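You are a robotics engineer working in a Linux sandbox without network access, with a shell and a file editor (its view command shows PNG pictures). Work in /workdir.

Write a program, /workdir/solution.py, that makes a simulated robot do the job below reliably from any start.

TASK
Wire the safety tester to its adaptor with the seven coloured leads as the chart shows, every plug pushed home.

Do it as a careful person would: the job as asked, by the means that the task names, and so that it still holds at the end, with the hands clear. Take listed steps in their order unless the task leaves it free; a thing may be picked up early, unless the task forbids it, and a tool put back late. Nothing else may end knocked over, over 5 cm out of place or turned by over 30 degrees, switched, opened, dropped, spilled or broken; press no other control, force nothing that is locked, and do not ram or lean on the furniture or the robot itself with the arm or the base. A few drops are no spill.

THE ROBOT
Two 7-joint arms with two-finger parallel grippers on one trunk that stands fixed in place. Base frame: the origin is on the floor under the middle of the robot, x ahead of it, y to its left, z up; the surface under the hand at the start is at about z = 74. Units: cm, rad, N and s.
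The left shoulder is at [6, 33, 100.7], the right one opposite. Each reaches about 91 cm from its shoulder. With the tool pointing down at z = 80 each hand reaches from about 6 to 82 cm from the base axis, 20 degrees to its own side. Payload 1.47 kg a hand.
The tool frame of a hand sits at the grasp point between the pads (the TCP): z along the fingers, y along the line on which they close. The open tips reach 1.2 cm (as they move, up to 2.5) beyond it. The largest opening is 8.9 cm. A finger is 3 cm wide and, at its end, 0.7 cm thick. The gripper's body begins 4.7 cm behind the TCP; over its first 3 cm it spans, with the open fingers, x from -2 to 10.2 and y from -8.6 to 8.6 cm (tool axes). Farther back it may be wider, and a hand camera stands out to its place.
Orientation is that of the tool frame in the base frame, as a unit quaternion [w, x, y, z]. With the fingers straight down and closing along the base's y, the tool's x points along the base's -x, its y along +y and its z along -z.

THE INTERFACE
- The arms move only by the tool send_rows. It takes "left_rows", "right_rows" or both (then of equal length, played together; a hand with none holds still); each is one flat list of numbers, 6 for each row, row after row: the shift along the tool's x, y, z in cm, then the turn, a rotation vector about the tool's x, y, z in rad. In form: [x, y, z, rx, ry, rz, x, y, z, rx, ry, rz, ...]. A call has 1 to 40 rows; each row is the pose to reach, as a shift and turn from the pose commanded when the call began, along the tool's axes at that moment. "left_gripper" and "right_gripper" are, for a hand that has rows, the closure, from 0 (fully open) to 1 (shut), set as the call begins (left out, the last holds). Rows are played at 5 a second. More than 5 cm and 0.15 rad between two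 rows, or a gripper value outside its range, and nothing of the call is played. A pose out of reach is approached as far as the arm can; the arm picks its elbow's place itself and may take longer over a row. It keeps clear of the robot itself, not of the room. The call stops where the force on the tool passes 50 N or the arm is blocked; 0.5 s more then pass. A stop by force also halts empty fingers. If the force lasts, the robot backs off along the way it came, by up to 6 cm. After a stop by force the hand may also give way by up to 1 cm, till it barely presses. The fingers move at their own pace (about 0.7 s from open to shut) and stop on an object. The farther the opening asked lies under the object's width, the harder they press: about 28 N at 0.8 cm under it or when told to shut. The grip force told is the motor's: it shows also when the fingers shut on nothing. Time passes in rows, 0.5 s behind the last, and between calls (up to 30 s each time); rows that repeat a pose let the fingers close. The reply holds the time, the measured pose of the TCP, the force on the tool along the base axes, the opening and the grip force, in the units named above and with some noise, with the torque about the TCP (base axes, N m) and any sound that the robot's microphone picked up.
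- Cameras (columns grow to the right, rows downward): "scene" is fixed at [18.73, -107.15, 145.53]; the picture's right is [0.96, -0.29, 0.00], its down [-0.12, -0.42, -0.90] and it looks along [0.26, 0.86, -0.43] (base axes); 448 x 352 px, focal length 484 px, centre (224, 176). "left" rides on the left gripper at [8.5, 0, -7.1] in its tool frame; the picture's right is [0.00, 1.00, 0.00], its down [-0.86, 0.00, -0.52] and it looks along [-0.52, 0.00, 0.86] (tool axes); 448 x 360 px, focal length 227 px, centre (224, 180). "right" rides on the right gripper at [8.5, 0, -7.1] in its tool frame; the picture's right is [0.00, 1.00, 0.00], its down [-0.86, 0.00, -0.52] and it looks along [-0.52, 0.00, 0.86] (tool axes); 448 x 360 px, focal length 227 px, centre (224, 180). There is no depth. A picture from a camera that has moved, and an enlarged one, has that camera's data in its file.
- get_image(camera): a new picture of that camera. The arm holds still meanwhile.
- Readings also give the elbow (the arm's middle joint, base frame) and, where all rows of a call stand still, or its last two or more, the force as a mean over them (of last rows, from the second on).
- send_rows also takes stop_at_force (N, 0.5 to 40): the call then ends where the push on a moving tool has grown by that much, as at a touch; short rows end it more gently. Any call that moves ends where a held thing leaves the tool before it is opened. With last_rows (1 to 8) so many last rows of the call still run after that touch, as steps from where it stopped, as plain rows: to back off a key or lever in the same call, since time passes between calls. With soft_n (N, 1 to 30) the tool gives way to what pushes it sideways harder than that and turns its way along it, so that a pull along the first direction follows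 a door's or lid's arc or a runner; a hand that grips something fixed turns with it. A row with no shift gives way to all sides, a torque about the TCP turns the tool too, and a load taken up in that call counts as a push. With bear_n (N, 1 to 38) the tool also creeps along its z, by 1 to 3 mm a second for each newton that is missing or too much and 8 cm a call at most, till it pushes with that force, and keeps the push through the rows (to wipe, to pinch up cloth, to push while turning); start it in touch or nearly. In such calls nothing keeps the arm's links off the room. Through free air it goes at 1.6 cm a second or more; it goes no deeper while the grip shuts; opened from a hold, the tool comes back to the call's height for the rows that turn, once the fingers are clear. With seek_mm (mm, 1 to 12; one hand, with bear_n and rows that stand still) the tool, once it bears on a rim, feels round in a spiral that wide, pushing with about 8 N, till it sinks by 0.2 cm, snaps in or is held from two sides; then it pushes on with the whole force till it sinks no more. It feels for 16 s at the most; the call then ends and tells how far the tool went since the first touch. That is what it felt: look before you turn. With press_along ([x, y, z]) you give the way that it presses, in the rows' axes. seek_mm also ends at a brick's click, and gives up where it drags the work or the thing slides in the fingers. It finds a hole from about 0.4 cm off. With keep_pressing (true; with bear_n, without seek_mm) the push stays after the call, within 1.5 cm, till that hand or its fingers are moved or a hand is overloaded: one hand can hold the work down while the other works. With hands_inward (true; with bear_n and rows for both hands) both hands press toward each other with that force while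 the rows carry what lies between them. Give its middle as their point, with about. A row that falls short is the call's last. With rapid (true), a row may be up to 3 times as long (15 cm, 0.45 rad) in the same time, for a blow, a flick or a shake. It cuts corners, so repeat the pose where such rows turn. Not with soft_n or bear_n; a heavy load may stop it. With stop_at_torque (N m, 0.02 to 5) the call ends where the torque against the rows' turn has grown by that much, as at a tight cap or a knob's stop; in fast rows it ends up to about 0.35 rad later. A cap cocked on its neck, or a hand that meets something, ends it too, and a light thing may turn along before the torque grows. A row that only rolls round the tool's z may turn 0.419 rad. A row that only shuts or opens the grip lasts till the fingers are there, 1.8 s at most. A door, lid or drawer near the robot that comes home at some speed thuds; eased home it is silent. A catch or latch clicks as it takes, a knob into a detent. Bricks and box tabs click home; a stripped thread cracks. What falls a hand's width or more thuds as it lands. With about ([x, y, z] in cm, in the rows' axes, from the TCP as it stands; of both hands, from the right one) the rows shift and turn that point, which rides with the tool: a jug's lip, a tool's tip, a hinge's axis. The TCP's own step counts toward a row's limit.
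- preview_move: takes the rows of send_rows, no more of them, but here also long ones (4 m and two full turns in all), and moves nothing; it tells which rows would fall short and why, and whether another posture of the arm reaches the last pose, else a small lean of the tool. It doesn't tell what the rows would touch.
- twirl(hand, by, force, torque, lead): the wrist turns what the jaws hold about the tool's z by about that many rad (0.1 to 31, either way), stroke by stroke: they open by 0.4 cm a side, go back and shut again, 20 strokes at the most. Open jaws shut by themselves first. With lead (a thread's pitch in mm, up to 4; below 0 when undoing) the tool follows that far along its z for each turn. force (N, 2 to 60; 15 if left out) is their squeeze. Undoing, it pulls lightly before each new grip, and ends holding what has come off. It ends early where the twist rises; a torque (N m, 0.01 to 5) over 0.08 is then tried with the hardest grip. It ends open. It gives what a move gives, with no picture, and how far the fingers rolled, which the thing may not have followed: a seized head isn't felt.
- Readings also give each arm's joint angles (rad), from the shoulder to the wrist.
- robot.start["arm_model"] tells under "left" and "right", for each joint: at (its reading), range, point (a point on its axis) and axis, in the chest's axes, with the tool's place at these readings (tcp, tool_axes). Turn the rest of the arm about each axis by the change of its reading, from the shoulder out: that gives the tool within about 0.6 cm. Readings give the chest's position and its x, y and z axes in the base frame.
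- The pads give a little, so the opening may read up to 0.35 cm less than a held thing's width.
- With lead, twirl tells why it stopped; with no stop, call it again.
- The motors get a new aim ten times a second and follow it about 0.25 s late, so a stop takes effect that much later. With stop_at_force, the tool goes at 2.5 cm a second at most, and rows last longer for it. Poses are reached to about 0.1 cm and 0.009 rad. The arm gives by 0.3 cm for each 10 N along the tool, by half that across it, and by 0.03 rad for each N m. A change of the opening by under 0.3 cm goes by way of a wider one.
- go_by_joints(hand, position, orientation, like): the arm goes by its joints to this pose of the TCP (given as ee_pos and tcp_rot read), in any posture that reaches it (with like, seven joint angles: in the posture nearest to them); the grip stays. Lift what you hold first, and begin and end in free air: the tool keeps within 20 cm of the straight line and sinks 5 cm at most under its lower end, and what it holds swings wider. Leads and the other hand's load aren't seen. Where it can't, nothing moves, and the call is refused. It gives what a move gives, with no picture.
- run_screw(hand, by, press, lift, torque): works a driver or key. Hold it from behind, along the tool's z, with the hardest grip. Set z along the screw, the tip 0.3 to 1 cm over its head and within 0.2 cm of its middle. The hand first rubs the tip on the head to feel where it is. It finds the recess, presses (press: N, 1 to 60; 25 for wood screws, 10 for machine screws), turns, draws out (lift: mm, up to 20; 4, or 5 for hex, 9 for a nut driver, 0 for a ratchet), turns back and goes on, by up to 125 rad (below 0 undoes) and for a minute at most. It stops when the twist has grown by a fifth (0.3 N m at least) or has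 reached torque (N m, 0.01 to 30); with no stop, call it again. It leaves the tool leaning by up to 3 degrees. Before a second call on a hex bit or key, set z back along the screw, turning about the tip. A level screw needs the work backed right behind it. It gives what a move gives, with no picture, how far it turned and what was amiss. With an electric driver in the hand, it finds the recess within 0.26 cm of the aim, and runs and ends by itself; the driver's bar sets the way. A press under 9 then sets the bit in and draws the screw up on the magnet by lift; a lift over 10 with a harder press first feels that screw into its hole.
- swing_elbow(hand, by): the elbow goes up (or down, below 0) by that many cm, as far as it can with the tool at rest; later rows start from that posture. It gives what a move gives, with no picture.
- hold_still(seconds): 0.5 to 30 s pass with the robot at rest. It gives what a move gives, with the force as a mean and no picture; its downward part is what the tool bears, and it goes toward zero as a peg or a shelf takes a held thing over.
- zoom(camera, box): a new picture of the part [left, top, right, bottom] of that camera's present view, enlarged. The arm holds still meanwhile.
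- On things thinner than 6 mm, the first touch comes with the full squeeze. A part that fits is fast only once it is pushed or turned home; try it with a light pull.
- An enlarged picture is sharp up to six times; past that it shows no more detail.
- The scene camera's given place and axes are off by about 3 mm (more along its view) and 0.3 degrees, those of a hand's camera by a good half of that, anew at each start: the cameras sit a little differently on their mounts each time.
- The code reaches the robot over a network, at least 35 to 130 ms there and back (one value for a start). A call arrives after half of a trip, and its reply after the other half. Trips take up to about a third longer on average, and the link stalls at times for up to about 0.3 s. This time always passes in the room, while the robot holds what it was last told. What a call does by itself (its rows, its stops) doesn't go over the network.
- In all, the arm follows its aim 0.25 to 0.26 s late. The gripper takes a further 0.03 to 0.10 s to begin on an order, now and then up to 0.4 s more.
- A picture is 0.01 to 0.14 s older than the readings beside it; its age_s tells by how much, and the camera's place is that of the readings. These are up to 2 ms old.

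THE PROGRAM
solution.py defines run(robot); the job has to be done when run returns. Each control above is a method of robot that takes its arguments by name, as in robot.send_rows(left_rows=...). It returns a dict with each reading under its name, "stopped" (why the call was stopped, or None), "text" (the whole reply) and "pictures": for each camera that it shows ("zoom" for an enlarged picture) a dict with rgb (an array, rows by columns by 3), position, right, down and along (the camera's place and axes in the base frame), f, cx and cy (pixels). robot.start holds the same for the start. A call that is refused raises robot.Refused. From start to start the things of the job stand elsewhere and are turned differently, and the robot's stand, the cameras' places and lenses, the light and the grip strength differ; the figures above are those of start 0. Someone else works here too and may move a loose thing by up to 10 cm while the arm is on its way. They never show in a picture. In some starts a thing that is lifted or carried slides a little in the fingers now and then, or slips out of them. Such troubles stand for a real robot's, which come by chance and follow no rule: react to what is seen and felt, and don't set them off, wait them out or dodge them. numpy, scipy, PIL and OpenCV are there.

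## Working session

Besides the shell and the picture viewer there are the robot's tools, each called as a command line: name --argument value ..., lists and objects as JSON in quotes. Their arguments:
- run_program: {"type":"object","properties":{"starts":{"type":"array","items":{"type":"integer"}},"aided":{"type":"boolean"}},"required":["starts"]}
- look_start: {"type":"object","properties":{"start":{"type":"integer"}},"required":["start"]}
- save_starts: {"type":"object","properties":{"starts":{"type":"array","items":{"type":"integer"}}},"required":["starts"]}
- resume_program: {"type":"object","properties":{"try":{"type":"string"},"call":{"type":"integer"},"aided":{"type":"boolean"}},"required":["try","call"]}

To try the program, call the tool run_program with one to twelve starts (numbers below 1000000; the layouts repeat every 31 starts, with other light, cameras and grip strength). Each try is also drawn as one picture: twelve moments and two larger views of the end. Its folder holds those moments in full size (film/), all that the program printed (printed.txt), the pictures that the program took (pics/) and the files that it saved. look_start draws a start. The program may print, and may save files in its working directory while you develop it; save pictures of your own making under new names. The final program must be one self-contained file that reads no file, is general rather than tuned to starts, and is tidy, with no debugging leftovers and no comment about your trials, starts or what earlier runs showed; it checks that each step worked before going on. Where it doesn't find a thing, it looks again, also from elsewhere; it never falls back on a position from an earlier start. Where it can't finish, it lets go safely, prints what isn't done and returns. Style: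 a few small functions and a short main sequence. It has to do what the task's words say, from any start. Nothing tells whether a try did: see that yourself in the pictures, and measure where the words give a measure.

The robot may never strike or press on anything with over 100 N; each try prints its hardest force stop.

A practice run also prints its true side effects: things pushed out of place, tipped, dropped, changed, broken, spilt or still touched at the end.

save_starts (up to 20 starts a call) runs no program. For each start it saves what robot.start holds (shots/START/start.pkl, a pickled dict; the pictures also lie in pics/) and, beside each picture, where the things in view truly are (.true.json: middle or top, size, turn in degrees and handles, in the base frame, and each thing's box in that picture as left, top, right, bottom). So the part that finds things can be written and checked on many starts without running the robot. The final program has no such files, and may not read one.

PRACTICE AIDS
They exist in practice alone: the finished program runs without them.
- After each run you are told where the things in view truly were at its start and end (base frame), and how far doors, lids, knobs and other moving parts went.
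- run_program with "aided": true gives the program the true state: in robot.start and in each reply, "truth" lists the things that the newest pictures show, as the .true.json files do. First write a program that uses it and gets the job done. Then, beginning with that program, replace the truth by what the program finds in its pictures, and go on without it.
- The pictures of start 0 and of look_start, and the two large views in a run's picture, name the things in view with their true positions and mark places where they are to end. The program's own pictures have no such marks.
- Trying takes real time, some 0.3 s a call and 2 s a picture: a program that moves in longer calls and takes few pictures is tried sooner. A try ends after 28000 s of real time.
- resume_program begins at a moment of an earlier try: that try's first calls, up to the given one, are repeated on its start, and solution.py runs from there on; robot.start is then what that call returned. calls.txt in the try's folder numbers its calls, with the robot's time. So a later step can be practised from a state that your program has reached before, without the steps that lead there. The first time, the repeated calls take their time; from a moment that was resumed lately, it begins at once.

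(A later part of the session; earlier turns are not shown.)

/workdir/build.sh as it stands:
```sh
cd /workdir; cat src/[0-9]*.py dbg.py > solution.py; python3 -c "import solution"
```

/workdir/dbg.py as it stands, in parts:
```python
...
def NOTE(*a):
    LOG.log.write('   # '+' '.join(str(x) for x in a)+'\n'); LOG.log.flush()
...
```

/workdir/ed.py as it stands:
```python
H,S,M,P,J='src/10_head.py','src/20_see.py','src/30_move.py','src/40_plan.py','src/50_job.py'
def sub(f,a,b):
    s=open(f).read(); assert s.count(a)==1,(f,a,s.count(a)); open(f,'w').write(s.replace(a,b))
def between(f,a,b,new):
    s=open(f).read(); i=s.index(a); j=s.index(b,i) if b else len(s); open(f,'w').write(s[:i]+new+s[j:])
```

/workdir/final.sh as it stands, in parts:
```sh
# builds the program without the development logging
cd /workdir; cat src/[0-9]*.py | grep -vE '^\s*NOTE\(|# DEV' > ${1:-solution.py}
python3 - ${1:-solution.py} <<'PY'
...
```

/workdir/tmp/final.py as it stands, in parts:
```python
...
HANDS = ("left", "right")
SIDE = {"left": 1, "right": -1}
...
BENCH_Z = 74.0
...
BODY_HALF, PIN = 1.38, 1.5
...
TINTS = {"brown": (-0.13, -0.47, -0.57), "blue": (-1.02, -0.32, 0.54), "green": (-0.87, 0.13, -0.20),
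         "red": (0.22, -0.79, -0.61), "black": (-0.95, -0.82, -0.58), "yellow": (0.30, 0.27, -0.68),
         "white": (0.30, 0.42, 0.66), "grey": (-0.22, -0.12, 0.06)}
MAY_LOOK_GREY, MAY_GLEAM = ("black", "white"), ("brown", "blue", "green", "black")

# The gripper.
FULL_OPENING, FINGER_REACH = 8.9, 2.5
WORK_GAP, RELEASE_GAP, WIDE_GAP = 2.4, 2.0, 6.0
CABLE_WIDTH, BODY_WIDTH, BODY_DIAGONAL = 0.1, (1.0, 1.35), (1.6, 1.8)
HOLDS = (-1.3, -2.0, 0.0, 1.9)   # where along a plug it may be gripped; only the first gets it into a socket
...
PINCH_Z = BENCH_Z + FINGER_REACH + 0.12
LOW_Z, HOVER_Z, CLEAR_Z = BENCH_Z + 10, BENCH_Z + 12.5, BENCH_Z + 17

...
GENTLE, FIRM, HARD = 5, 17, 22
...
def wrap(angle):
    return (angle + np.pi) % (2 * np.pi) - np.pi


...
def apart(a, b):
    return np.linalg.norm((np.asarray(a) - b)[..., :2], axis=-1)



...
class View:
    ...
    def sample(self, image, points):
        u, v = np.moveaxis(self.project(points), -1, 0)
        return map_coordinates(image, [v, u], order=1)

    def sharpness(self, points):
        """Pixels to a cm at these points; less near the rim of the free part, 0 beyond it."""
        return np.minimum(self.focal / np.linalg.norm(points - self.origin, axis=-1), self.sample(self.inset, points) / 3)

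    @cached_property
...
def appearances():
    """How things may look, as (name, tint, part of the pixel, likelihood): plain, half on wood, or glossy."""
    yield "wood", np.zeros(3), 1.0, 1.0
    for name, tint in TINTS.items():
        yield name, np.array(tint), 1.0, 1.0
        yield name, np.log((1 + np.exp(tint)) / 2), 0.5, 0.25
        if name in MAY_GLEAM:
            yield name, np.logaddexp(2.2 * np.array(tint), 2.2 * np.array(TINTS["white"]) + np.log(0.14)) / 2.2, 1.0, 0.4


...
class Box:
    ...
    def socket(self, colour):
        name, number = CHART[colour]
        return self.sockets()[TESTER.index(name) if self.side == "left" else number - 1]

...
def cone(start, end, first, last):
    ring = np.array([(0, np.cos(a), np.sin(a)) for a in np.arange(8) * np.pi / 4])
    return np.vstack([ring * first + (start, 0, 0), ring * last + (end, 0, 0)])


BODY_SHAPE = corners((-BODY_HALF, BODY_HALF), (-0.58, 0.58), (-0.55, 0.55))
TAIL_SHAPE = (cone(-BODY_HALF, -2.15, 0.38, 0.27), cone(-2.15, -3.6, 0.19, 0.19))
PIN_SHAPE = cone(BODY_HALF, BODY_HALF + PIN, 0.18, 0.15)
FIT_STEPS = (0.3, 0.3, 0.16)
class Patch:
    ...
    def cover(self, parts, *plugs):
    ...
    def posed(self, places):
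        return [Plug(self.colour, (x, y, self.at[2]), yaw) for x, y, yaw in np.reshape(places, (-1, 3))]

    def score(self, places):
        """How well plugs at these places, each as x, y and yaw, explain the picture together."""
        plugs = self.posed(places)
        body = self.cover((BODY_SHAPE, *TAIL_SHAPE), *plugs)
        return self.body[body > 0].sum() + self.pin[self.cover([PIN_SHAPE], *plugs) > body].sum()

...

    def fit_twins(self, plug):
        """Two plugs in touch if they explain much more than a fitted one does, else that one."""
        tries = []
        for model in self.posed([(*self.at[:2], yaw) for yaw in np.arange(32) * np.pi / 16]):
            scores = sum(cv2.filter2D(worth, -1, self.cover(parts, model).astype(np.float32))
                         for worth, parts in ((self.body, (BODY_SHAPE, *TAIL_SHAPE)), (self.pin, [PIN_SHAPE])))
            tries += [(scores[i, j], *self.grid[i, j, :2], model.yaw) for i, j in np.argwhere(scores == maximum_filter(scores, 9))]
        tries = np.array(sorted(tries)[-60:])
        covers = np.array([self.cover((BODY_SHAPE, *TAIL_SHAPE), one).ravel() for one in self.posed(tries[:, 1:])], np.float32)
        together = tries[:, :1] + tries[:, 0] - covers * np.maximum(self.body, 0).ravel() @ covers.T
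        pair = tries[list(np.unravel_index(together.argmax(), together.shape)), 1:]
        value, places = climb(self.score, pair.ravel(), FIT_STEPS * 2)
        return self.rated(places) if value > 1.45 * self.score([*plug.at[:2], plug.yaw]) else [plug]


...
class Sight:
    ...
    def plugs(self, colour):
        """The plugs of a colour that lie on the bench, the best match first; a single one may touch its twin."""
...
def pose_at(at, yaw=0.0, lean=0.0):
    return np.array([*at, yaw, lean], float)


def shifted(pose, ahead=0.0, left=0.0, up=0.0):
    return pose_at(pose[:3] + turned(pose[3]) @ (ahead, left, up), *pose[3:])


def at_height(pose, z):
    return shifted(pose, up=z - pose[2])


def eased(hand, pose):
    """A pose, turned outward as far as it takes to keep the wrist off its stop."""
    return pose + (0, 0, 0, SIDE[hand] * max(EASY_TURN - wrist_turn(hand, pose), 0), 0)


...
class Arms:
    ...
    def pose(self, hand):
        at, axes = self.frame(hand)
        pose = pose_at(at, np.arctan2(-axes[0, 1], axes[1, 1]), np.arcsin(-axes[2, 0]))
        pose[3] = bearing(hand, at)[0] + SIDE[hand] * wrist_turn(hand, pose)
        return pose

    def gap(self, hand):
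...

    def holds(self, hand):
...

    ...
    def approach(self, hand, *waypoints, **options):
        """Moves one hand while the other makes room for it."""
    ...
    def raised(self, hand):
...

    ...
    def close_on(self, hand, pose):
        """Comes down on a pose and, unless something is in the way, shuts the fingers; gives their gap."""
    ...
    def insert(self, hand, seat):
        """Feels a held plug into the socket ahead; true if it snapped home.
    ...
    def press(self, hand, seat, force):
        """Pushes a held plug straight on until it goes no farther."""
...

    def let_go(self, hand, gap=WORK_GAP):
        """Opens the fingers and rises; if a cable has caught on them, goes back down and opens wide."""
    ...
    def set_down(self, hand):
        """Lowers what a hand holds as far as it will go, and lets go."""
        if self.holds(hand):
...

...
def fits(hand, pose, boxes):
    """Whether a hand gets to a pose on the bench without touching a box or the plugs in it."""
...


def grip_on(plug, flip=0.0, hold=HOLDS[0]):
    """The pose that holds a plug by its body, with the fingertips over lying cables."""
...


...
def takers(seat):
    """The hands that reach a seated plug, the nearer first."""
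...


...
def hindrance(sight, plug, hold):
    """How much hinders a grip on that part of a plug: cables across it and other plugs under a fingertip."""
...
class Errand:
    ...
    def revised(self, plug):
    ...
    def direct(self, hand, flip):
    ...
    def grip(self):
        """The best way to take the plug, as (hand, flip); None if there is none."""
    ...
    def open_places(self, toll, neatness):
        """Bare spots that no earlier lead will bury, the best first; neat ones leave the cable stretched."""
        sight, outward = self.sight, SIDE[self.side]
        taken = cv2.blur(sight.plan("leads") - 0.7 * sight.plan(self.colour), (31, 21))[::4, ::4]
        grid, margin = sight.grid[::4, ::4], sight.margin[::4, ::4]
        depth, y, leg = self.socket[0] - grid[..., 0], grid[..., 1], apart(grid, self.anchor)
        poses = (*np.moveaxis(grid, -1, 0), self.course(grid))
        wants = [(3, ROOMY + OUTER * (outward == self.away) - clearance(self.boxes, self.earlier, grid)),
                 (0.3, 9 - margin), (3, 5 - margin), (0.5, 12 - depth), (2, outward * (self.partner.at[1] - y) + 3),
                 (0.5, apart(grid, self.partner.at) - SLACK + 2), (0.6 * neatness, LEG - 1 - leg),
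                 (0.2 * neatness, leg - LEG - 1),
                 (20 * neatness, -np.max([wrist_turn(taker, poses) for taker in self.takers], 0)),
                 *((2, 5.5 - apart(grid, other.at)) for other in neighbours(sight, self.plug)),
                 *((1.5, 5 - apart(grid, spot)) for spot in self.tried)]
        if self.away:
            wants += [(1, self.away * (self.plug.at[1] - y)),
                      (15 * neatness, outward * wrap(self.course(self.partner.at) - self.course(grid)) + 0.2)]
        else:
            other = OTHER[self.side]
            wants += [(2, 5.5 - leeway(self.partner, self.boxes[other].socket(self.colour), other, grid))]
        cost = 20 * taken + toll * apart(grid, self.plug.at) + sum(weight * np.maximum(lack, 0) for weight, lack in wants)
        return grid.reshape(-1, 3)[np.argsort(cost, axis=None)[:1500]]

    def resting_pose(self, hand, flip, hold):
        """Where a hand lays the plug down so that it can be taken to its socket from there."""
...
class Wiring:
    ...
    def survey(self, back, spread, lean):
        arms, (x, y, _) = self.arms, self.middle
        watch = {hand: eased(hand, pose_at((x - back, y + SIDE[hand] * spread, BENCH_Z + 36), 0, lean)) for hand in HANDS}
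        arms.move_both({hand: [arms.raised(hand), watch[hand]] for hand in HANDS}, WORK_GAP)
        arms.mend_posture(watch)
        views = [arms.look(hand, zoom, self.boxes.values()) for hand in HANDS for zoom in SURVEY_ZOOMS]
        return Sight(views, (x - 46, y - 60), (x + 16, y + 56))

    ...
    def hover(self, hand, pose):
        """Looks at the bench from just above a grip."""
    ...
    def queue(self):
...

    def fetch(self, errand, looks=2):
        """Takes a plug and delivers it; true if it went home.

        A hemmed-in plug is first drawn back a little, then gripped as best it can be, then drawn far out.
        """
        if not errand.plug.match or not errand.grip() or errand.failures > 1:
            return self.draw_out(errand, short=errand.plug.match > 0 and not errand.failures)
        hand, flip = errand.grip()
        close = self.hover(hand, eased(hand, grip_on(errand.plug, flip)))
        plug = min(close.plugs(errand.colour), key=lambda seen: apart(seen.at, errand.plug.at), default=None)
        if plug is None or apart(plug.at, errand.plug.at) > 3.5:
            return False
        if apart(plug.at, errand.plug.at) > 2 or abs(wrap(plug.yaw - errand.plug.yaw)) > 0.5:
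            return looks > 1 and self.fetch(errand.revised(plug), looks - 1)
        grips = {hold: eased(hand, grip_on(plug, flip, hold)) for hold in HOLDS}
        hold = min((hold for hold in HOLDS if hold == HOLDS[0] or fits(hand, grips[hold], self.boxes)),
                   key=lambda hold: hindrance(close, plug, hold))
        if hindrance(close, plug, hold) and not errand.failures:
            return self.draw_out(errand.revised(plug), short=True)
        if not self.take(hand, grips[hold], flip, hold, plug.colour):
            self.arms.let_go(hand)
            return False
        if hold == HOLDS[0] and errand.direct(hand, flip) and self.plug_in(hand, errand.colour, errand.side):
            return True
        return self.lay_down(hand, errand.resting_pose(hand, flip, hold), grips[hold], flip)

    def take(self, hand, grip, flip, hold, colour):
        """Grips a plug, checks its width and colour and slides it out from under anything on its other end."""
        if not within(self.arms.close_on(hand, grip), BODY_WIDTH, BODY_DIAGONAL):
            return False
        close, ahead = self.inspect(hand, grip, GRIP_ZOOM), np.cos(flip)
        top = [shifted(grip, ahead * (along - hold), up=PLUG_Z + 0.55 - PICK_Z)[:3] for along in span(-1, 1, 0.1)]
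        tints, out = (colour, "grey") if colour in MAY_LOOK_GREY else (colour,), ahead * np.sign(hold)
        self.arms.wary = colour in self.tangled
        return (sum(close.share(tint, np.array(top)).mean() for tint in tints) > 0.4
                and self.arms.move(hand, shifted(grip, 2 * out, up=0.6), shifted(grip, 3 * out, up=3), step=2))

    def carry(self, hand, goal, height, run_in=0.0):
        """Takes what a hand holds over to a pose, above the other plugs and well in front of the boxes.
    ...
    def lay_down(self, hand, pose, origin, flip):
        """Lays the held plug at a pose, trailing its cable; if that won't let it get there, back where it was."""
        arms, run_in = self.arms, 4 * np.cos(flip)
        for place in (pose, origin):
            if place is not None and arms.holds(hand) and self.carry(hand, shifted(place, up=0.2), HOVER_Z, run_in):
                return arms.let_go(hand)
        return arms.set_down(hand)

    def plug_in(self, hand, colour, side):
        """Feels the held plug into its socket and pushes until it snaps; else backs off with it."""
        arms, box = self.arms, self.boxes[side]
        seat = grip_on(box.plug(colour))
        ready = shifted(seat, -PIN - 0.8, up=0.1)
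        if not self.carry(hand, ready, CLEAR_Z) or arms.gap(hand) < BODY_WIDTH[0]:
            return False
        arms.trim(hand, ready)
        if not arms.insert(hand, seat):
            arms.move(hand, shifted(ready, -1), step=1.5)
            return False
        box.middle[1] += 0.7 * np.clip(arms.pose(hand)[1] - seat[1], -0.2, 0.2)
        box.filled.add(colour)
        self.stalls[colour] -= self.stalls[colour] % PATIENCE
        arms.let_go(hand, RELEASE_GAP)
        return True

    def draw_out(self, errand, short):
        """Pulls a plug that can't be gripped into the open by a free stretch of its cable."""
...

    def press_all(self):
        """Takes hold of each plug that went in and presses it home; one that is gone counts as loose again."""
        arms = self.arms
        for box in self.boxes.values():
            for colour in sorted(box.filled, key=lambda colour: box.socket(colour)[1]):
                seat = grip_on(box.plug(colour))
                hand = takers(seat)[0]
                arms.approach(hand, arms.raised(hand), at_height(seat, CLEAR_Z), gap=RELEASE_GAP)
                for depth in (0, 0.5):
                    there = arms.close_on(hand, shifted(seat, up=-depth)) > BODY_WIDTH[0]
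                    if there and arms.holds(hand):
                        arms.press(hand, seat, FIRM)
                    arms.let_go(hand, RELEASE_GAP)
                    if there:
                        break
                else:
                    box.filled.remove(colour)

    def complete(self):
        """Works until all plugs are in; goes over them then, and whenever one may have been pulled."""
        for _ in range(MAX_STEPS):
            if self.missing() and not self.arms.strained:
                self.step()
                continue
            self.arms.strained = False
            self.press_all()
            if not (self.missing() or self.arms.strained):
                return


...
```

```bash
cd /workdir && cat > tmp/e3.py <<'EOF'
import sys; sys.path.insert(0,'/workdir')
from ed import *
sub(S,'''        return np.minimum(self.focal / np.linalg.norm(points - self.origin, axis=-1), self.sample(self.inset, points) / 3)
''','''        scale = self.focal / np.linalg.norm(points - self.origin, axis=-1)
        return np.minimum(scale, self.sample(self.inset, points) / 3)
''')
sub(S,'''            yield name, np.logaddexp(2.2 * np.array(tint), 2.2 * np.array(TINTS["white"]) + np.log(0.14)) / 2.2, 1.0, 0.4
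''','''            sheen = GAMMA * np.array(TINTS["white"]) + np.log(0.14)
            yield name, np.logaddexp(GAMMA * np.array(tint), sheen) / GAMMA, 1.0, 0.4
''')
sub(H,'''MAY_LOOK_GREY, MAY_GLEAM = ("black", "white"), ("brown", "blue", "green", "black")
''','''MAY_LOOK_GREY, MAY_GLEAM = ("black", "white"), ("brown", "blue", "green", "black")
GAMMA = 2.2
''')
sub(S,'''TAIL_SHAPE = (cone(-BODY_HALF, -2.15, 0.38, 0.27), cone(-2.15, -3.6, 0.19, 0.19))
''','''COLOURED_SHAPE = (BODY_SHAPE, cone(-BODY_HALF, -2.15, 0.38, 0.27), cone(-2.15, -3.6, 0.19, 0.19))
''')
s=open(S).read().replace('(BODY_SHAPE, *TAIL_SHAPE)','COLOURED_SHAPE'); open(S,'w').write(s)
between(S,'''    def fit_twins(self''','''        together =''','''    def candidates(self, count):
        """The best places for a single plug anywhere in the square, as score, x, y and yaw."""
        found = []
        for model in self.posed([(*self.at[:2], yaw) for yaw in np.arange(32) * np.pi / 16]):
            scores = sum(cv2.filter2D(worth, -1, self.cover(parts, model).astype(np.float32))
                         for worth, parts in ((self.body, COLOURED_SHAPE), (self.pin, [PIN_SHAPE])))
            peaks = np.argwhere(scores == maximum_filter(scores, 9))
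            found += [(scores[i, j], *self.grid[i, j, :2], model.yaw) for i, j in peaks]
        return np.array(sorted(found)[-count:])

    def fit_twins(self, plug):
        """Two plugs in touch if they explain much more than a fitted one does, else that one."""
        tries = self.candidates(60)
        covers = np.array([self.cover(COLOURED_SHAPE, one).ravel() for one in self.posed(tries[:, 1:])], np.float32)
''')
sub(P,'''        cost = 20 * taken + toll * apart(grid, self.plug.at) + sum(weight * np.maximum(lack, 0) for weight, lack in wants)
''','''        unmet = sum(weight * np.maximum(lack, 0) for weight, lack in wants)
        cost = unmet + 20 * taken + toll * apart(grid, self.plug.at)
''')
sub(J,'''        watch = {hand: eased(hand, pose_at((x - back, y + SIDE[hand] * spread, BENCH_Z + 36), 0, lean)) for hand in HANDS}
''','''        watch = {hand: eased(hand, pose_at((x - back, y + SIDE[hand] * spread, SURVEY_Z), 0, lean)) for hand in HANDS}
''')
sub(H,'''LOW_Z, HOVER_Z, CLEAR_Z = BENCH_Z + 10, BENCH_Z + 12.5, BENCH_Z + 17''','''LOW_Z, HOVER_Z, CLEAR_Z, SURVEY_Z = BENCH_Z + 10, BENCH_Z + 12.5, BENCH_Z + 17, BENCH_Z + 36''')
between(J,'''    def fetch(self''','''    def take(self''','''    def fetch(self, errand, looks=2):
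        """Takes a close look at a plug and delivers it; true if it went home.

        A hemmed-in plug is first drawn back a little, then gripped as best it can be, then drawn far out.
        """
        NOTE('advance', errand.colour, errand.side, errand.plug.at, '%.2f' % errand.plug.yaw, 'ready', errand.ready, errand.grip(), errand.takers, 'stalls', self.stalls[errand.colour], 'fails', errand.failures, 'for', self.queue()[0], 'tangled', errand.colour in self.tangled)
        if not errand.plug.match or not errand.grip() or errand.failures > 1:
            self.draw_out(errand, short=errand.plug.match > 0 and not errand.failures)
            return False
        hand, flip = errand.grip()
        close = self.hover(hand, eased(hand, grip_on(errand.plug, flip)))
        plug = min(close.plugs(errand.colour), key=lambda seen: apart(seen.at, errand.plug.at), default=None)
        if plug is None or apart(plug.at, errand.plug.at) > 3.5:
            NOTE('moved', plug and (plug.at, plug.yaw))
            return False
        if apart(plug.at, errand.plug.at) > 2 or abs(wrap(plug.yaw - errand.plug.yaw)) > 0.5:
            NOTE('moved', plug and (plug.at, plug.yaw))
            return looks > 1 and self.fetch(errand.revised(plug), looks - 1)
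        grips = {hold: eased(hand, grip_on(plug, flip, hold)) for hold in HOLDS}
        hold = min((hold for hold in HOLDS if hold == HOLDS[0] or fits(hand, grips[hold], self.boxes)),
                   key=lambda hold: hindrance(close, plug, hold))
        NOTE('close', plug.at, '%.2f m%.2f' % (plug.yaw, plug.match), 'hold', hold, 'hindrance', [hindrance(close, plug, h) for h in HOLDS])
        if hindrance(close, plug, hold) and not errand.failures:
            self.draw_out(errand.revised(plug), short=True)
            return False
        return self.deliver(errand, hand, grips[hold], flip, hold)

    def deliver(self, errand, hand, grip, flip, hold):
        """Takes a plug to its socket if it can go there from this grip, else to a better place; true if home."""
        if not self.take(hand, grip, flip, hold, errand.colour):
            self.arms.let_go(hand)
            return False
        if hold == HOLDS[0] and errand.direct(hand, flip) and self.plug_in(hand, errand.colour, errand.side):
            return True
        self.lay_down(hand, errand.resting_pose(hand, flip, hold), grip, flip)
        return False

''')
between(J,'''        for place in (pose, origin):''','''    def plug_in(self''','''        for place in (pose, origin):
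            if place is not None and arms.holds(hand) and self.carry(hand, shifted(place, up=0.2), HOVER_Z, run_in):
                NOTE('lay_down', place, 'gap %.2f' % arms.gap(hand), place is pose)
                arms.let_go(hand)
                return
        NOTE('lay_down', pose, 'gap %.2f' % arms.gap(hand), False)
        arms.set_down(hand)

''')
between(J,'''    def press_all(self''','''    def complete(self''','''    def press_home(self, box, colour):
        """Takes hold of a plug that went in and presses it home; false if a deeper grip doesn't find it either."""
        arms, seat = self.arms, grip_on(box.plug(colour))
        hand = takers(seat)[0]
        arms.approach(hand, arms.raised(hand), at_height(seat, CLEAR_Z), gap=RELEASE_GAP)
        for depth in (0, 0.5):
            there = arms.close_on(hand, shifted(seat, up=-depth)) > BODY_WIDTH[0]
            if there and arms.holds(hand):
                arms.press(hand, seat, FIRM)
            NOTE('press', colour, box.side, 'gap %.2f' % arms.gap(hand), (arms.pose(hand) - seat)[:4])
            arms.let_go(hand, RELEASE_GAP)
            if there:
                return True
        return False

    def press_all(self):
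        """Presses each plug that went in; one that is gone counts as loose again."""
        for box in self.boxes.values():
            for colour in sorted(box.filled, key=lambda colour: box.socket(colour)[1]):
                if not self.press_home(box, colour):
                    box.filled.remove(colour)

''')
EOF
python3 tmp/e3.py && sh final.sh tmp/final.py && sh build.sh && python3 fake.py runs/014_start13 1.2 6 | tail -1 | cut -c1-80; grep -h "# press" runs/026_*/log.txt | sed 's/[][]/ /g' | awk '{print $6, $7}' | sort -k2 -n | sed -n '1,4p;$p'; grep -h "# press" runs/026_*/log.txt | wc -l;  grep -h "# press" runs/026_*/log.txt | awk '{print $6}' | sort | uniq -c
```

```text
lines 1209 False
unused run
Not plugged in: brown at the tester, brown at the adaptor, blue at the tester, b
1.20 -0.15
1.22 -0.14
1.21 -0.12
1.17 -0.1
1.21 0.18
168
      1 1.16
      4 1.17
     15 1.18
     19 1.19
     38 1.20
     40 1.21
     13 1.22
     14 1.23
     11 1.24
      7 1.25
      4 1.26
      2 1.27
```

run_program --starts '[91,92,93,94,95,96,97,98,99,100,101,102]'

```text
start 91: the program ran to its end; ended at 995 s after 645 calls; force stops 0; side effects: none; picture: runs/027_start91/film.png
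truly, at the start (base frame, cm): brown test lead middle [39.4, 6.7, 74.2]; brown test plug middle [52.3, 2.5, 74.6], turned -119.0 degrees; brown test plug middle [49.8, -2.0, 74.6], turned -119.0 degrees; blue test lead middle [55.1, -31.1, 74.2]; blue test plug middle [68.7, -31.2, 74.6], turned -102.0 degrees; blue test plug middle [67.6, -36.3, 74.6], turned -102.0 degrees; green test lead middle [43.0, 25.0, 74.3]; green test plug middle [56.5, 26.4, 74.6], turned -95.0 degrees; green test plug middle [56.0, 21.3, 74.6], turned -95.0 degrees; red test lead middle [35.1, -15.6, 74.2]; red test plug middle [48.2, -11.8, 74.6], turned -85.0 degrees; red test plug middle [48.7, -17.0, 74.6], turned -85.0 degrees; black test lead middle [51.2, 30.5, 74.2]; black test plug middle [63.0, 37.2, 74.6], turned -71.0 degrees; black test plug middle [64.7, 32.3, 74.6], turned -71.0 degrees; yellow test lead middle [46.8, -8.9, 74.3]
truly, at the end (base frame, cm): brown test lead middle [52.7, 5.7, 75.9]; brown test plug middle [63.6, 20.4, 78.5], turned -90.0 degrees; brown test plug middle [63.6, -9.2, 78.5], turned -89.0 degrees; blue test lead middle [51.3, 6.5, 76.1]; blue test plug middle [63.6, 17.6, 78.5], turned -89.0 degrees; blue test plug middle [63.6, -3.6, 78.5], turned -90.0 degrees; green test lead middle [52.7, 0.0, 76.3]; green test plug middle [63.6, 14.7, 78.5], turned -89.0 degrees; green test plug middle [63.6, -14.8, 78.5], turned -89.0 degrees; red test lead middle [52.1, -0.3, 76.5]; red test plug middle [63.6, 12.0, 78.5], turned 102.0 degrees; red test plug middle [63.6, -6.4, 78.5], turned -90.0 degrees; black test lead middle [52.7, -5.1, 76.3]; black test plug middle [63.6, 9.2, 78.5], turned -90.0 degrees; black test plug middle [63.6, -20.4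, 78.5], turned -90.0 degrees; yellow test lead middle [51.3, -2.2, 75.7]
All fourteen plugs are home.

start 92: the program ran to its end; ended at 1865 s after 1100 calls; force stops 0; side effects: none; picture: runs/027_start92/film.png
truly, at the start (base frame, cm): brown test lead middle [42.4, -14.4, 74.2]; brown test plug middle [54.3, -7.9, 74.6], turned -72.0 degrees; brown test plug middle [55.9, -12.8, 74.6], turned -72.0 degrees; blue test lead middle [48.8, -49.6, 74.2]; blue test plug middle [57.5, -39.1, 74.6], turned -50.0 degrees; blue test plug middle [60.8, -43.1, 74.6], turned -50.0 degrees; green test lead middle [44.8, 5.4, 74.3]; green test plug middle [56.9, 13.0, 74.6], turned -67.0 degrees; green test plug middle [57.4, 7.9, 74.6], turned -69.0 degrees; red test lead middle [35.4, -26.2, 74.3]; red test plug middle [48.2, -27.1, 74.6], turned -96.0 degrees; red test plug middle [48.4, -31.8, 74.6], turned -103.0 degrees; black test lead middle [48.3, 19.7, 74.2]; black test plug middle [60.4, 25.9, 74.6], turned -74.0 degrees; black test plug middle [61.9, 20.9, 74.6], turned -74.0 degrees; yellow test lead middle [44.3, -26.8, 74.3]
truly, at the end (base frame, cm): brown test lead middle [52.8, -4.2, 76.0]; brown test plug middle [63.6, 10.4, 78.5], turned -90.0 degrees; brown test plug middle [63.6, -19.2, 78.5], turned -89.0 degrees; blue test lead middle [51.2, -3.6, 76.3]; blue test plug middle [63.6, 7.6, 78.5], turned -89.0 degrees; blue test plug middle [63.6, -13.6, 78.5], turned -90.0 degrees; green test lead middle [53.6, -9.3, 77.6]; green test plug middle [63.5, 4.7, 78.5], turned -88.0 degrees; green test plug middle [63.6, -24.8, 78.5], turned 25.0 degrees; red test lead middle [53.7, -8.0, 77.3]; red test plug middle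 [63.6, 2.0, 78.5], turned -89.0 degrees; red test plug middle [63.6, -16.4, 78.5], turned -81.0 degrees; black test lead middle [52.8, -15.8, 76.6]; black test plug middle [63.6, -0.9, 78.5], turned -89.0 degrees; black test plug middle [63.6, -30.4, 78.5], turned -90.0 degrees; yellow test lead middle [55.0, -9.7, 77.2]
All fourteen plugs are home.

start 93: the program ran to its end; ended at 959 s after 574 calls; force stops 0; side effects: none; picture: runs/027_start93/film.png
truly, at the start (base frame, cm): brown test lead middle [41.2, 4.0, 74.2]; brown test plug middle [54.1, 8.4, 74.6], turned -82.0 degrees; brown test plug middle [54.8, 3.3, 74.6], turned -82.0 degrees; blue test lead middle [59.7, -20.0, 74.2]; blue test plug middle [71.6, -26.5, 74.6], turned -130.0 degrees; blue test plug middle [68.3, -30.5, 74.6], turned -130.0 degrees; green test lead middle [43.6, 29.0, 74.2]; green test plug middle [57.1, 30.9, 74.6], turned -93.0 degrees; green test plug middle [56.8, 25.8, 74.6], turned -93.0 degrees; red test lead middle [45.6, -15.2, 74.4]; red test plug middle [58.8, -11.8, 74.6], turned -79.0 degrees; red test plug middle [59.0, -16.8, 74.6], turned -90.0 degrees; black test lead middle [45.3, 43.0, 74.2]; black test plug middle [58.8, 44.3, 74.6], turned -95.0 degrees; black test plug middle [58.3, 39.2, 74.6], turned -95.0 degrees; yellow test lead middle [42.8, -9.2, 74.3]
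truly, at the end (base frame, cm): brown test lead middle [52.8, 10.7, 75.9]; brown test plug middle [63.6, 25.4, 78.5], turned -90.0 degrees; brown test plug middle [63.6, -4.2, 78.5], turned -90.0 degrees; blue test lead middle [51.6, 10.3, 76.6]; blue test plug middle [63.6, 22.6, 78.5], turned -129.0 degrees; blue test plug middle [63.6, 1.4, 78.5], turned -76.0 degrees; green test lead middle [52.7, 5.1, 76.1]; green test plug middle [63.6, 19.8, 78.5], turned -90.0 degrees; green test plug middle [63.6, -9.8, 78.5], turned -90.0 degrees; red test lead middle [53.0, 6.6, 77.5]; red test plug middle [63.6, 17.0, 78.5], turned -136.0 degrees; red test plug middle [63.6, -1.4, 78.5], turned -90.0 degrees; black test lead middle [52.7, -0.7, 76.3]; black test plug middle [63.6, 14.2, 78.5], turned -90.0 degrees; black test plug middle [63.6, -15.4, 78.5], turned -90.0 degrees; yellow test lead middle [53.1, 6.4, 76.5]
All fourteen plugs are home.

start 94: the program ran to its end; ended at 1023 s after 601 calls; force stops 0; side effects: none; picture: runs/027_start94/film.png
truly, at the start (base frame, cm): brown test lead middle [46.5, -4.0, 74.2]; brown test plug middle [60.1, -4.6, 74.6], turned -104.0 degrees; brown test plug middle [58.9, -9.7, 74.6], turned -104.0 degrees; blue test lead middle [48.8, -38.0, 74.2]; blue test plug middle [62.4, -39.1, 74.6], turned -106.0 degrees; blue test plug middle [60.9, -44.1, 74.6], turned -106.0 degrees; green test lead middle [53.2, 21.7, 74.4]; green test plug middle [63.9, 30.3, 74.6], turned -63.0 degrees; green test plug middle [66.2, 25.6, 74.6], turned -62.0 degrees; red test lead middle [36.4, -23.4, 74.2]; red test plug middle [50.0, -22.8, 74.6], turned -96.0 degrees; red test plug middle [49.2, -28.1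, 74.6], turned -98.0 degrees; black test lead middle [47.3, 20.2, 74.3]; black test plug middle [60.7, 19.9, 74.6], turned -97.0 degrees; black test plug middle [59.9, 14.8, 74.6], turned -100.0 degrees; yellow test lead middle [36.3, -19.4, 74.4]
truly, at the end (base frame, cm): brown test lead middle [52.8, 0.4, 75.9]; brown test plug middle [63.6, 15.4, 78.5], turned -90.0 degrees; brown test plug middle [63.6, -14.2, 78.5], turned -90.0 degrees; blue test lead middle [51.5, 0.6, 76.3]; blue test plug middle [63.6, 12.6, 78.5], turned -90.0 degrees; blue test plug middle [63.6, -8.6, 78.5], turned -90.0 degrees; green test lead middle [55.6, -6.2, 77.6]; green test plug middle [63.6, -19.8, 78.5], turned -74.0 degrees; green test plug middle [63.6, 9.7, 78.5], turned -85.0 degrees; red test lead middle [53.5, -3.2, 77.4]; red test plug middle [63.6, 7.0, 78.5], turned -106.0 degrees; red test plug middle [63.6, -11.4, 78.5], turned -89.0 degrees; black test lead middle [54.5, -8.5, 76.9]; black test plug middle [63.6, 4.2, 78.5], turned -90.0 degrees; black test plug middle [63.6, -25.4, 78.5], turned 91.0 degrees; yellow test lead middle [51.4, -9.2, 75.8]
All fourteen plugs are home.

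start 95: the program ran to its end; ended at 1267 s after 791 calls; force stops 0; side effects: none; picture: runs/027_start95/film.png
truly, at the start (base frame, cm): brown test lead middle [39.0, -8.3, 74.3]; brown test plug middle [52.0, -6.7, 74.6], turned -102.0 degrees; brown test plug middle [52.6, -13.3, 74.6], turned -98.0 degrees; blue test lead middle [43.0, -41.5, 74.2]; blue test plug middle [56.3, -44.2, 74.6], turned -111.0 degrees; blue test plug middle [54.3, -49.0, 74.6], turned -113.0 degrees; green test lead middle [54.1, 15.3, 74.3]; green test plug middle [64.1, 24.5, 74.6], turned -59.0 degrees; green test plug middle [66.8, 20.0, 74.6], turned -58.0 degrees; red test lead middle [45.9, -37.2, 74.4]; red test plug middle [55.9, -28.0, 74.6], turned -58.0 degrees; red test plug middle [58.7, -32.4, 74.6], turned -60.0 degrees; black test lead middle [45.1, 14.7, 74.3]; black test plug middle [58.5, 17.1, 74.6], turned -88.0 degrees; black test plug middle [58.5, 12.0, 74.6], turned -91.0 degrees; yellow test lead middle [45.8, -11.6, 74.2]
truly, at the end (base frame, cm): brown test lead middle [52.7, -4.4, 76.0]; brown test plug middle [63.6, 10.4, 78.5], turned -90.0 degrees; brown test plug middle [63.6, -19.2, 78.5], turned -91.0 degrees; blue test lead middle [51.3, -4.2, 76.5]; blue test plug middle [63.6, 7.6, 78.5], turned -90.0 degrees; blue test plug middle [63.6, -13.6, 78.5], turned -90.0 degrees; green test lead middle [53.1, -8.6, 77.8]; green test plug middle [63.6, -24.8, 78.5], turned 88.0 degrees; green test plug middle [63.6, 4.8, 78.5], turned 90.0 degrees; red test lead middle [51.2, -7.1, 75.9]; red test plug middle [63.6, 2.0, 78.5], turned -89.0 degrees; red test plug middle [63.6, -16.4, 78.5], turned -90.0 degrees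; black test lead middle [54.7, -15.3, 76.9]; black test plug middle [63.6, -0.8, 78.5], turned -90.0 degrees; black test plug middle [63.6, -30.4, 78.5], turned -71.0 degrees; yellow test lead middle [52.1, -10.0, 75.8]
All fourteen plugs are home.

start 96: the program ran to its end; ended at 1052 s after 605 calls; force stops 0; side effects: none; picture: runs/027_start96/film.png
truly, at the start (base frame, cm): brown test lead middle [44.0, 4.6, 74.3]; brown test plug middle [57.1, 8.5, 74.6], turned -86.0 degrees; brown test plug middle [57.5, 3.3, 74.6], turned -86.0 degrees; blue test lead middle [54.8, -34.9, 74.2]; blue test plug middle [67.7, -30.6, 74.6], turned -83.0 degrees; blue test plug middle [68.3, -35.7, 74.6], turned -83.0 degrees; green test lead middle [49.1, 30.0, 74.2]; green test plug middle [62.4, 31.6, 74.6], turned -95.0 degrees; green test plug middle [62.4, 26.4, 74.6], turned -94.0 degrees; red test lead middle [39.1, -16.9, 74.2]; red test plug middle [51.7, -11.9, 74.6], turned -79.0 degrees; red test plug middle [52.7, -17.0, 74.6], turned -79.0 degrees; black test lead middle [49.4, 40.9, 74.2]; black test plug middle [62.7, 43.8, 74.6], turned -89.0 degrees; black test plug middle [62.8, 38.6, 74.6], turned -89.0 degrees; yellow test lead middle [47.9, 2.7, 74.4]
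truly, at the end (base frame, cm): brown test lead middle [60.2, 9.3, 76.8]; brown test plug middle [68.6, 25.4, 78.5], turned -90.0 degrees; brown test plug middle [68.6, -4.2, 78.4], turned -90.0 degrees; blue test lead middle [56.3, 11.5, 76.5]; blue test plug middle [68.6, 22.6, 78.5], turned -90.0 degrees; blue test plug middle [68.6, 1.4, 78.5], turned -89.0 degrees; green test lead middle [57.9, 5.4, 76.7]; green test plug middle [68.6, 19.7, 78.5], turned -89.0 degrees; green test plug middle [68.6, -9.8, 78.5], turned -46.0 degrees; red test lead middle [55.9, 7.2, 76.3]; red test plug middle [68.6, 17.0, 78.5], turned -90.0 degrees; red test plug middle [68.6, -1.4, 78.5], turned -90.0 degrees; black test lead middle [57.7, 0.0, 76.7]; black test plug middle [68.6, 14.2, 78.5], turned -90.0 degrees; black test plug middle [68.6, -15.4, 78.5], turned -90.0 degrees; yellow test lead middle [60.5, 5.5, 77.6]
All fourteen plugs are home.

start 97: the program ran to its end; ended at 1032 s after 607 calls; force stops 0; side effects: none; picture: runs/027_start97/film.png
truly, at the start (base frame, cm): brown test lead middle [51.6, -0.3, 74.8]; brown test plug middle [64.8, -3.0, 74.6], turned -116.0 degrees; brown test plug middle [62.5, -7.7, 74.6], turned -116.0 degrees; blue test lead middle [57.2, -31.5, 74.2]; blue test plug middle [69.8, -36.6, 74.6], turned -123.0 degrees; blue test plug middle [67.0, -41.0, 74.6], turned -123.0 degrees; green test lead middle [50.5, 14.5, 74.2]; green test plug middle [63.0, 19.8, 74.6], turned -78.0 degrees; green test plug middle [64.1, 14.7, 74.6], turned -78.0 degrees; red test lead middle [42.0, -22.1, 74.2]; red test plug middle [54.6, -16.8, 74.6], turned -78.0 degrees; red test plug middle [55.7, -21.9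, 74.6], turned -78.0 degrees; black test lead middle [48.7, 25.6, 74.2]; black test plug middle [61.0, 31.3, 74.6], turned -76.0 degrees; black test plug middle [62.3, 26.3, 74.6], turned -76.0 degrees; yellow test lead middle [42.2, -6.9, 74.2]
truly, at the end (base frame, cm): brown test lead middle [57.7, 0.3, 76.1]; brown test plug middle [68.6, 15.4, 78.5], turned -90.0 degrees; brown test plug middle [68.6, -14.2, 78.5], turned -89.0 degrees; blue test lead middle [56.3, 1.3, 76.4]; blue test plug middle [68.6, 12.6, 78.5], turned -88.0 degrees; blue test plug middle [68.6, -8.6, 78.5], turned -90.0 degrees; green test lead middle [57.6, -5.0, 76.2]; green test plug middle [68.6, 9.8, 78.5], turned -90.0 degrees; green test plug middle [68.6, -19.8, 78.5], turned -91.0 degrees; red test lead middle [55.9, -2.4, 76.2]; red test plug middle [68.6, 7.0, 78.5], turned -90.0 degrees; red test plug middle [68.6, -11.4, 78.5], turned -89.0 degrees; black test lead middle [57.6, -10.3, 76.5]; black test plug middle [68.6, 4.2, 78.5], turned -89.0 degrees; black test plug middle [68.6, -25.4, 78.5], turned -90.0 degrees; yellow test lead middle [57.5, -4.4, 75.7]
All fourteen plugs are home.

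start 98: the program ran to its end; ended at 963 s after 579 calls; force stops 0; side effects: none; picture: runs/027_start98/film.png
truly, at the start (base frame, cm): brown test lead middle [45.9, -5.9, 74.2]; brown test plug middle [59.3, -3.7, 74.6], turned -92.0 degrees; brown test plug middle [59.2, -8.9, 74.6], turned -92.0 degrees; blue test lead middle [51.9, -50.4, 74.2]; blue test plug middle [61.6, -40.8, 74.6], turned -56.0 degrees; blue test plug middle [64.5, -45.2, 74.6], turned -56.0 degrees; green test lead middle [44.4, 17.7, 74.2]; green test plug middle [58.0, 17.7, 74.6], turned -101.0 degrees; green test plug middle [57.1, 12.6, 74.6], turned -101.0 degrees; red test lead middle [39.1, -29.9, 74.2]; red test plug middle [50.0, -21.8, 74.6], turned -64.0 degrees; red test plug middle [52.2, -26.5, 74.6], turned -64.0 degrees; black test lead middle [56.7, 25.9, 74.2]; black test plug middle [67.7, 33.9, 74.6], turned -65.0 degrees; black test plug middle [69.9, 29.2, 74.6], turned -65.0 degrees; yellow test lead middle [45.8, -16.8, 74.2]
truly, at the end (base frame, cm): brown test lead middle [52.7, 0.7, 76.0]; brown test plug middle [63.6, 15.4, 78.5], turned -90.0 degrees; brown test plug middle [63.6, -14.2, 78.5], turned -90.0 degrees; blue test lead middle [51.2, 1.8, 76.3]; blue test plug middle [63.6, 12.6, 78.5], turned -90.0 degrees; blue test plug middle [63.6, -8.6, 78.5], turned -90.0 degrees; green test lead middle [52.6, -5.0, 76.5]; green test plug middle [63.6, 9.8, 78.5], turned -90.0 degrees; green test plug middle [63.6, -19.8, 78.5], turned -89.0 degrees; red test lead middle [51.0, -2.0, 76.0]; red test plug middle [63.6, 7.0, 78.5], turned -89.0 degrees; red test plug middle [63.6, -11.4, 78.5], turned -90.0 degrees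; black test lead middle [52.7, -10.2, 76.5]; black test plug middle [63.6, 4.2, 78.5], turned -89.0 degrees; black test plug middle [63.6, -25.4, 78.5], turned 86.0 degrees; yellow test lead middle [51.1, -6.9, 75.9]
All fourteen plugs are home.

start 99: the program ran to its end; ended at 961 s after 591 calls; force stops 0; side effects: none; picture: runs/027_start99/film.png
truly, at the start (base frame, cm): brown test lead middle [44.9, -14.3, 74.2]; brown test plug middle [56.9, -7.6, 74.6], turned -56.0 degrees; brown test plug middle [57.9, -12.7, 74.6], turned -71.0 degrees; blue test lead middle [54.4, -42.5, 74.3]; blue test plug middle [67.4, -46.7, 74.6], turned -119.0 degrees; blue test plug middle [64.8, -51.3, 74.6], turned -119.0 degrees; green test lead middle [39.1, 6.9, 74.2]; green test plug middle [51.6, 12.3, 74.6], turned -77.0 degrees; green test plug middle [52.8, 7.2, 74.6], turned -78.0 degrees; red test lead middle [44.7, -37.4, 74.2]; red test plug middle [57.6, -33.1, 74.6], turned -83.0 degrees; red test plug middle [58.3, -38.3, 74.6], turned -83.0 degrees; black test lead middle [51.5, 18.3, 74.2]; black test plug middle [61.7, 27.3, 74.6], turned -60.0 degrees; black test plug middle [64.3, 22.8, 74.6], turned -60.0 degrees; yellow test lead middle [45.5, -24.1, 74.2]
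truly, at the end (base frame, cm): brown test lead middle [52.7, -4.3, 75.9]; brown test plug middle [63.6, 10.4, 78.5], turned -90.0 degrees; brown test plug middle [63.6, -19.2, 78.5], turned -90.0 degrees; blue test lead middle [54.3, -2.9, 77.8]; blue test plug middle [63.6, 7.5, 78.5], turned -89.0 degrees; blue test plug middle [63.6, -13.6, 78.5], turned -90.0 degrees; green test lead middle [52.8, -10.0, 76.1]; green test plug middle [63.6, 4.8, 78.5], turned -90.0 degrees; green test plug middle [63.6, -24.8, 78.5], turned -89.0 degrees; red test lead middle [52.7, -3.5, 76.2]; red test plug middle [63.6, 2.0, 78.5], turned -89.0 degrees; red test plug middle [63.6, -16.4, 78.5], turned -90.0 degrees; black test lead middle [52.6, -15.7, 76.5]; black test plug middle [63.6, -0.8, 78.5], turned -90.0 degrees; black test plug middle [63.6, -30.4, 78.5], turned -90.0 degrees; yellow test lead middle [51.1, -12.6, 75.8]
All fourteen plugs are home.

start 100: the program ran to its end; ended at 917 s after 554 calls; force stops 0; side effects: none; picture: runs/027_start100/film.png
truly, at the start (base frame, cm): brown test lead middle [27.7, -1.9, 74.2]; brown test plug middle [39.7, 4.6, 74.6], turned -73.0 degrees; brown test plug middle [41.2, -0.4, 74.6], turned -73.0 degrees; blue test lead middle [35.7, -38.4, 74.2]; blue test plug middle [47.5, -31.5, 74.6], turned -71.0 degrees; blue test plug middle [49.2, -36.4, 74.6], turned -71.0 degrees; green test lead middle [33.1, 15.4, 74.4]; green test plug middle [46.4, 21.7, 74.6], turned -75.0 degrees; green test plug middle [45.3, 16.8, 74.6], turned -73.0 degrees; red test lead middle [32.8, -25.0, 74.2]; red test plug middle [44.2, -17.5, 74.6], turned -68.0 degrees; red test plug middle [46.1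, -22.3, 74.6], turned -68.0 degrees; black test lead middle [43.2, 34.1, 74.2]; black test plug middle [55.9, 38.9, 74.6], turned -81.0 degrees; black test plug middle [56.8, 33.7, 74.6], turned -81.0 degrees; yellow test lead middle [36.3, -11.4, 74.2]
truly, at the end (base frame, cm): brown test lead middle [42.7, 5.7, 75.9]; brown test plug middle [53.6, 20.4, 78.5], turned -90.0 degrees; brown test plug middle [53.6, -9.2, 78.5], turned -90.0 degrees; blue test lead middle [41.2, 6.8, 76.2]; blue test plug middle [53.6, 17.6, 78.5], turned -90.0 degrees; blue test plug middle [53.6, -3.6, 78.5], turned -90.0 degrees; green test lead middle [42.6, 0.1, 76.4]; green test plug middle [53.6, 14.8, 78.5], turned -90.0 degrees; green test plug middle [53.6, -14.8, 78.5], turned -90.0 degrees; red test lead middle [41.1, 2.9, 75.8]; red test plug middle [53.6, 12.0, 78.5], turned -90.0 degrees; red test plug middle [53.6, -6.4, 78.5], turned -91.0 degrees; black test lead middle [42.6, -5.3, 76.5]; black test plug middle [53.6, 9.2, 78.5], turned -90.0 degrees; black test plug middle [53.6, -20.4, 78.5], turned -90.0 degrees; yellow test lead middle [41.1, -2.4, 75.8]
All fourteen plugs are home.

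start 101: the program ran to its end; ended at 1017 s after 629 calls; force stops 0; side effects: none; picture: runs/027_start101/film.png
truly, at the start (base frame, cm): brown test lead middle [40.0, -2.4, 74.3]; brown test plug middle [53.4, -0.1, 74.6], turned -92.0 degrees; brown test plug middle [53.2, -5.3, 74.6], turned -90.0 degrees; blue test lead middle [56.2, -38.0, 74.2]; blue test plug middle [69.8, -37.7, 74.6], turned -100.0 degrees; blue test plug middle [68.9, -42.9, 74.6], turned -100.0 degrees; green test lead middle [40.4, 16.6, 74.3]; green test plug middle [53.5, 19.8, 74.6], turned -77.0 degrees; green test plug middle [53.9, 14.8, 74.6], turned -86.0 degrees; red test lead middle [40.8, -33.6, 74.2]; red test plug middle [50.0, -23.5, 74.6], turned -53.0 degrees; red test plug middle [53.1, -27.7, 74.6], turned -53.0 degrees; black test lead middle [40.6, 22.0, 74.3]; black test plug middle [51.4, 31.1, 74.6], turned -63.0 degrees; black test plug middle [52.9, 26.1, 74.6], turned -60.0 degrees; yellow test lead middle [45.6, -7.1, 74.2]
truly, at the end (base frame, cm): brown test lead middle [52.8, 0.7, 75.9]; brown test plug middle [63.6, 15.4, 78.5], turned -90.0 degrees; brown test plug middle [63.6, -14.2, 78.5], turned -90.0 degrees; blue test lead middle [51.4, 1.1, 76.7]; blue test plug middle [63.6, 12.6, 78.5], turned -90.0 degrees; blue test plug middle [63.6, -8.6, 78.5], turned -91.0 degrees; green test lead middle [55.5, -7.4, 77.2]; green test plug middle [63.6, 9.7, 78.5], turned -89.0 degrees; green test plug middle [63.6, -19.8, 78.5], turned -90.0 degrees; red test lead middle [55.1, -7.3, 77.9]; red test plug middle [63.6, 7.0, 78.5], turned -89.0 degrees; red test plug middle [63.6, -11.4, 78.5], turned -90.0 degrees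; black test lead middle [56.2, -10.8, 78.6]; black test plug middle [63.6, 4.2, 78.5], turned -90.0 degrees; black test plug middle [63.5, -25.4, 78.5], turned -90.0 degrees; yellow test lead middle [51.2, -7.4, 75.7]
All fourteen plugs are home.

start 102: the program ran to its end; ended at 923 s after 517 calls; force stops 0; side effects: none; picture: runs/027_start102/film.png
truly, at the start (base frame, cm): brown test lead middle [38.8, -12.5, 74.2]; brown test plug middle [50.7, -5.8, 74.6], turned -72.0 degrees; brown test plug middle [52.3, -10.8, 74.6], turned -72.0 degrees; blue test lead middle [36.4, -44.2, 74.2]; blue test plug middle [49.4, -40.2, 74.6], turned -84.0 degrees; blue test plug middle [49.9, -45.4, 74.6], turned -84.0 degrees; green test lead middle [56.4, 18.1, 74.3]; green test plug middle [67.7, 23.8, 74.6], turned -120.0 degrees; green test plug middle [65.1, 19.3, 74.6], turned -120.0 degrees; red test lead middle [43.5, -29.8, 74.2]; red test plug middle [57.2, -29.5, 74.6], turned -98.0 degrees; red test plug middle [56.0, -34.5, 74.6], turned -95.0 degrees; black test lead middle [43.9, 28.5, 74.2]; black test plug middle [57.4, 30.5, 74.6], turned -93.0 degrees; black test plug middle [57.1, 25.3, 74.6], turned -93.0 degrees; yellow test lead middle [37.9, -26.6, 74.4]
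truly, at the end (base frame, cm): brown test lead middle [52.9, -4.3, 75.6]; brown test plug middle [63.6, 10.4, 78.5], turned -90.0 degrees; brown test plug middle [63.6, -19.2, 78.5], turned -89.0 degrees; blue test lead middle [51.2, -3.7, 76.5]; blue test plug middle [63.6, 7.5, 78.5], turned -89.0 degrees; blue test plug middle [63.6, -13.6, 78.5], turned -90.0 degrees; green test lead middle [55.0, -11.5, 77.1]; green test plug middle [63.6, 4.8, 78.5], turned -89.0 degrees; green test plug middle [63.6, -24.8, 78.5], turned -89.0 degrees; red test lead middle [51.2, -7.5, 75.7]; red test plug middle [63.6, 2.0, 78.5], turned -90.0 degrees; red test plug middle [63.6, -16.4, 78.5], turned -90.0 degrees; black test lead middle [52.6, -15.4, 76.4]; black test plug middle [63.6, -0.8, 78.5], turned -90.0 degrees; black test plug middle [63.6, -30.4, 78.5], turned -90.0 degrees; yellow test lead middle [51.2, -12.6, 75.6]
All fourteen plugs are home.
```

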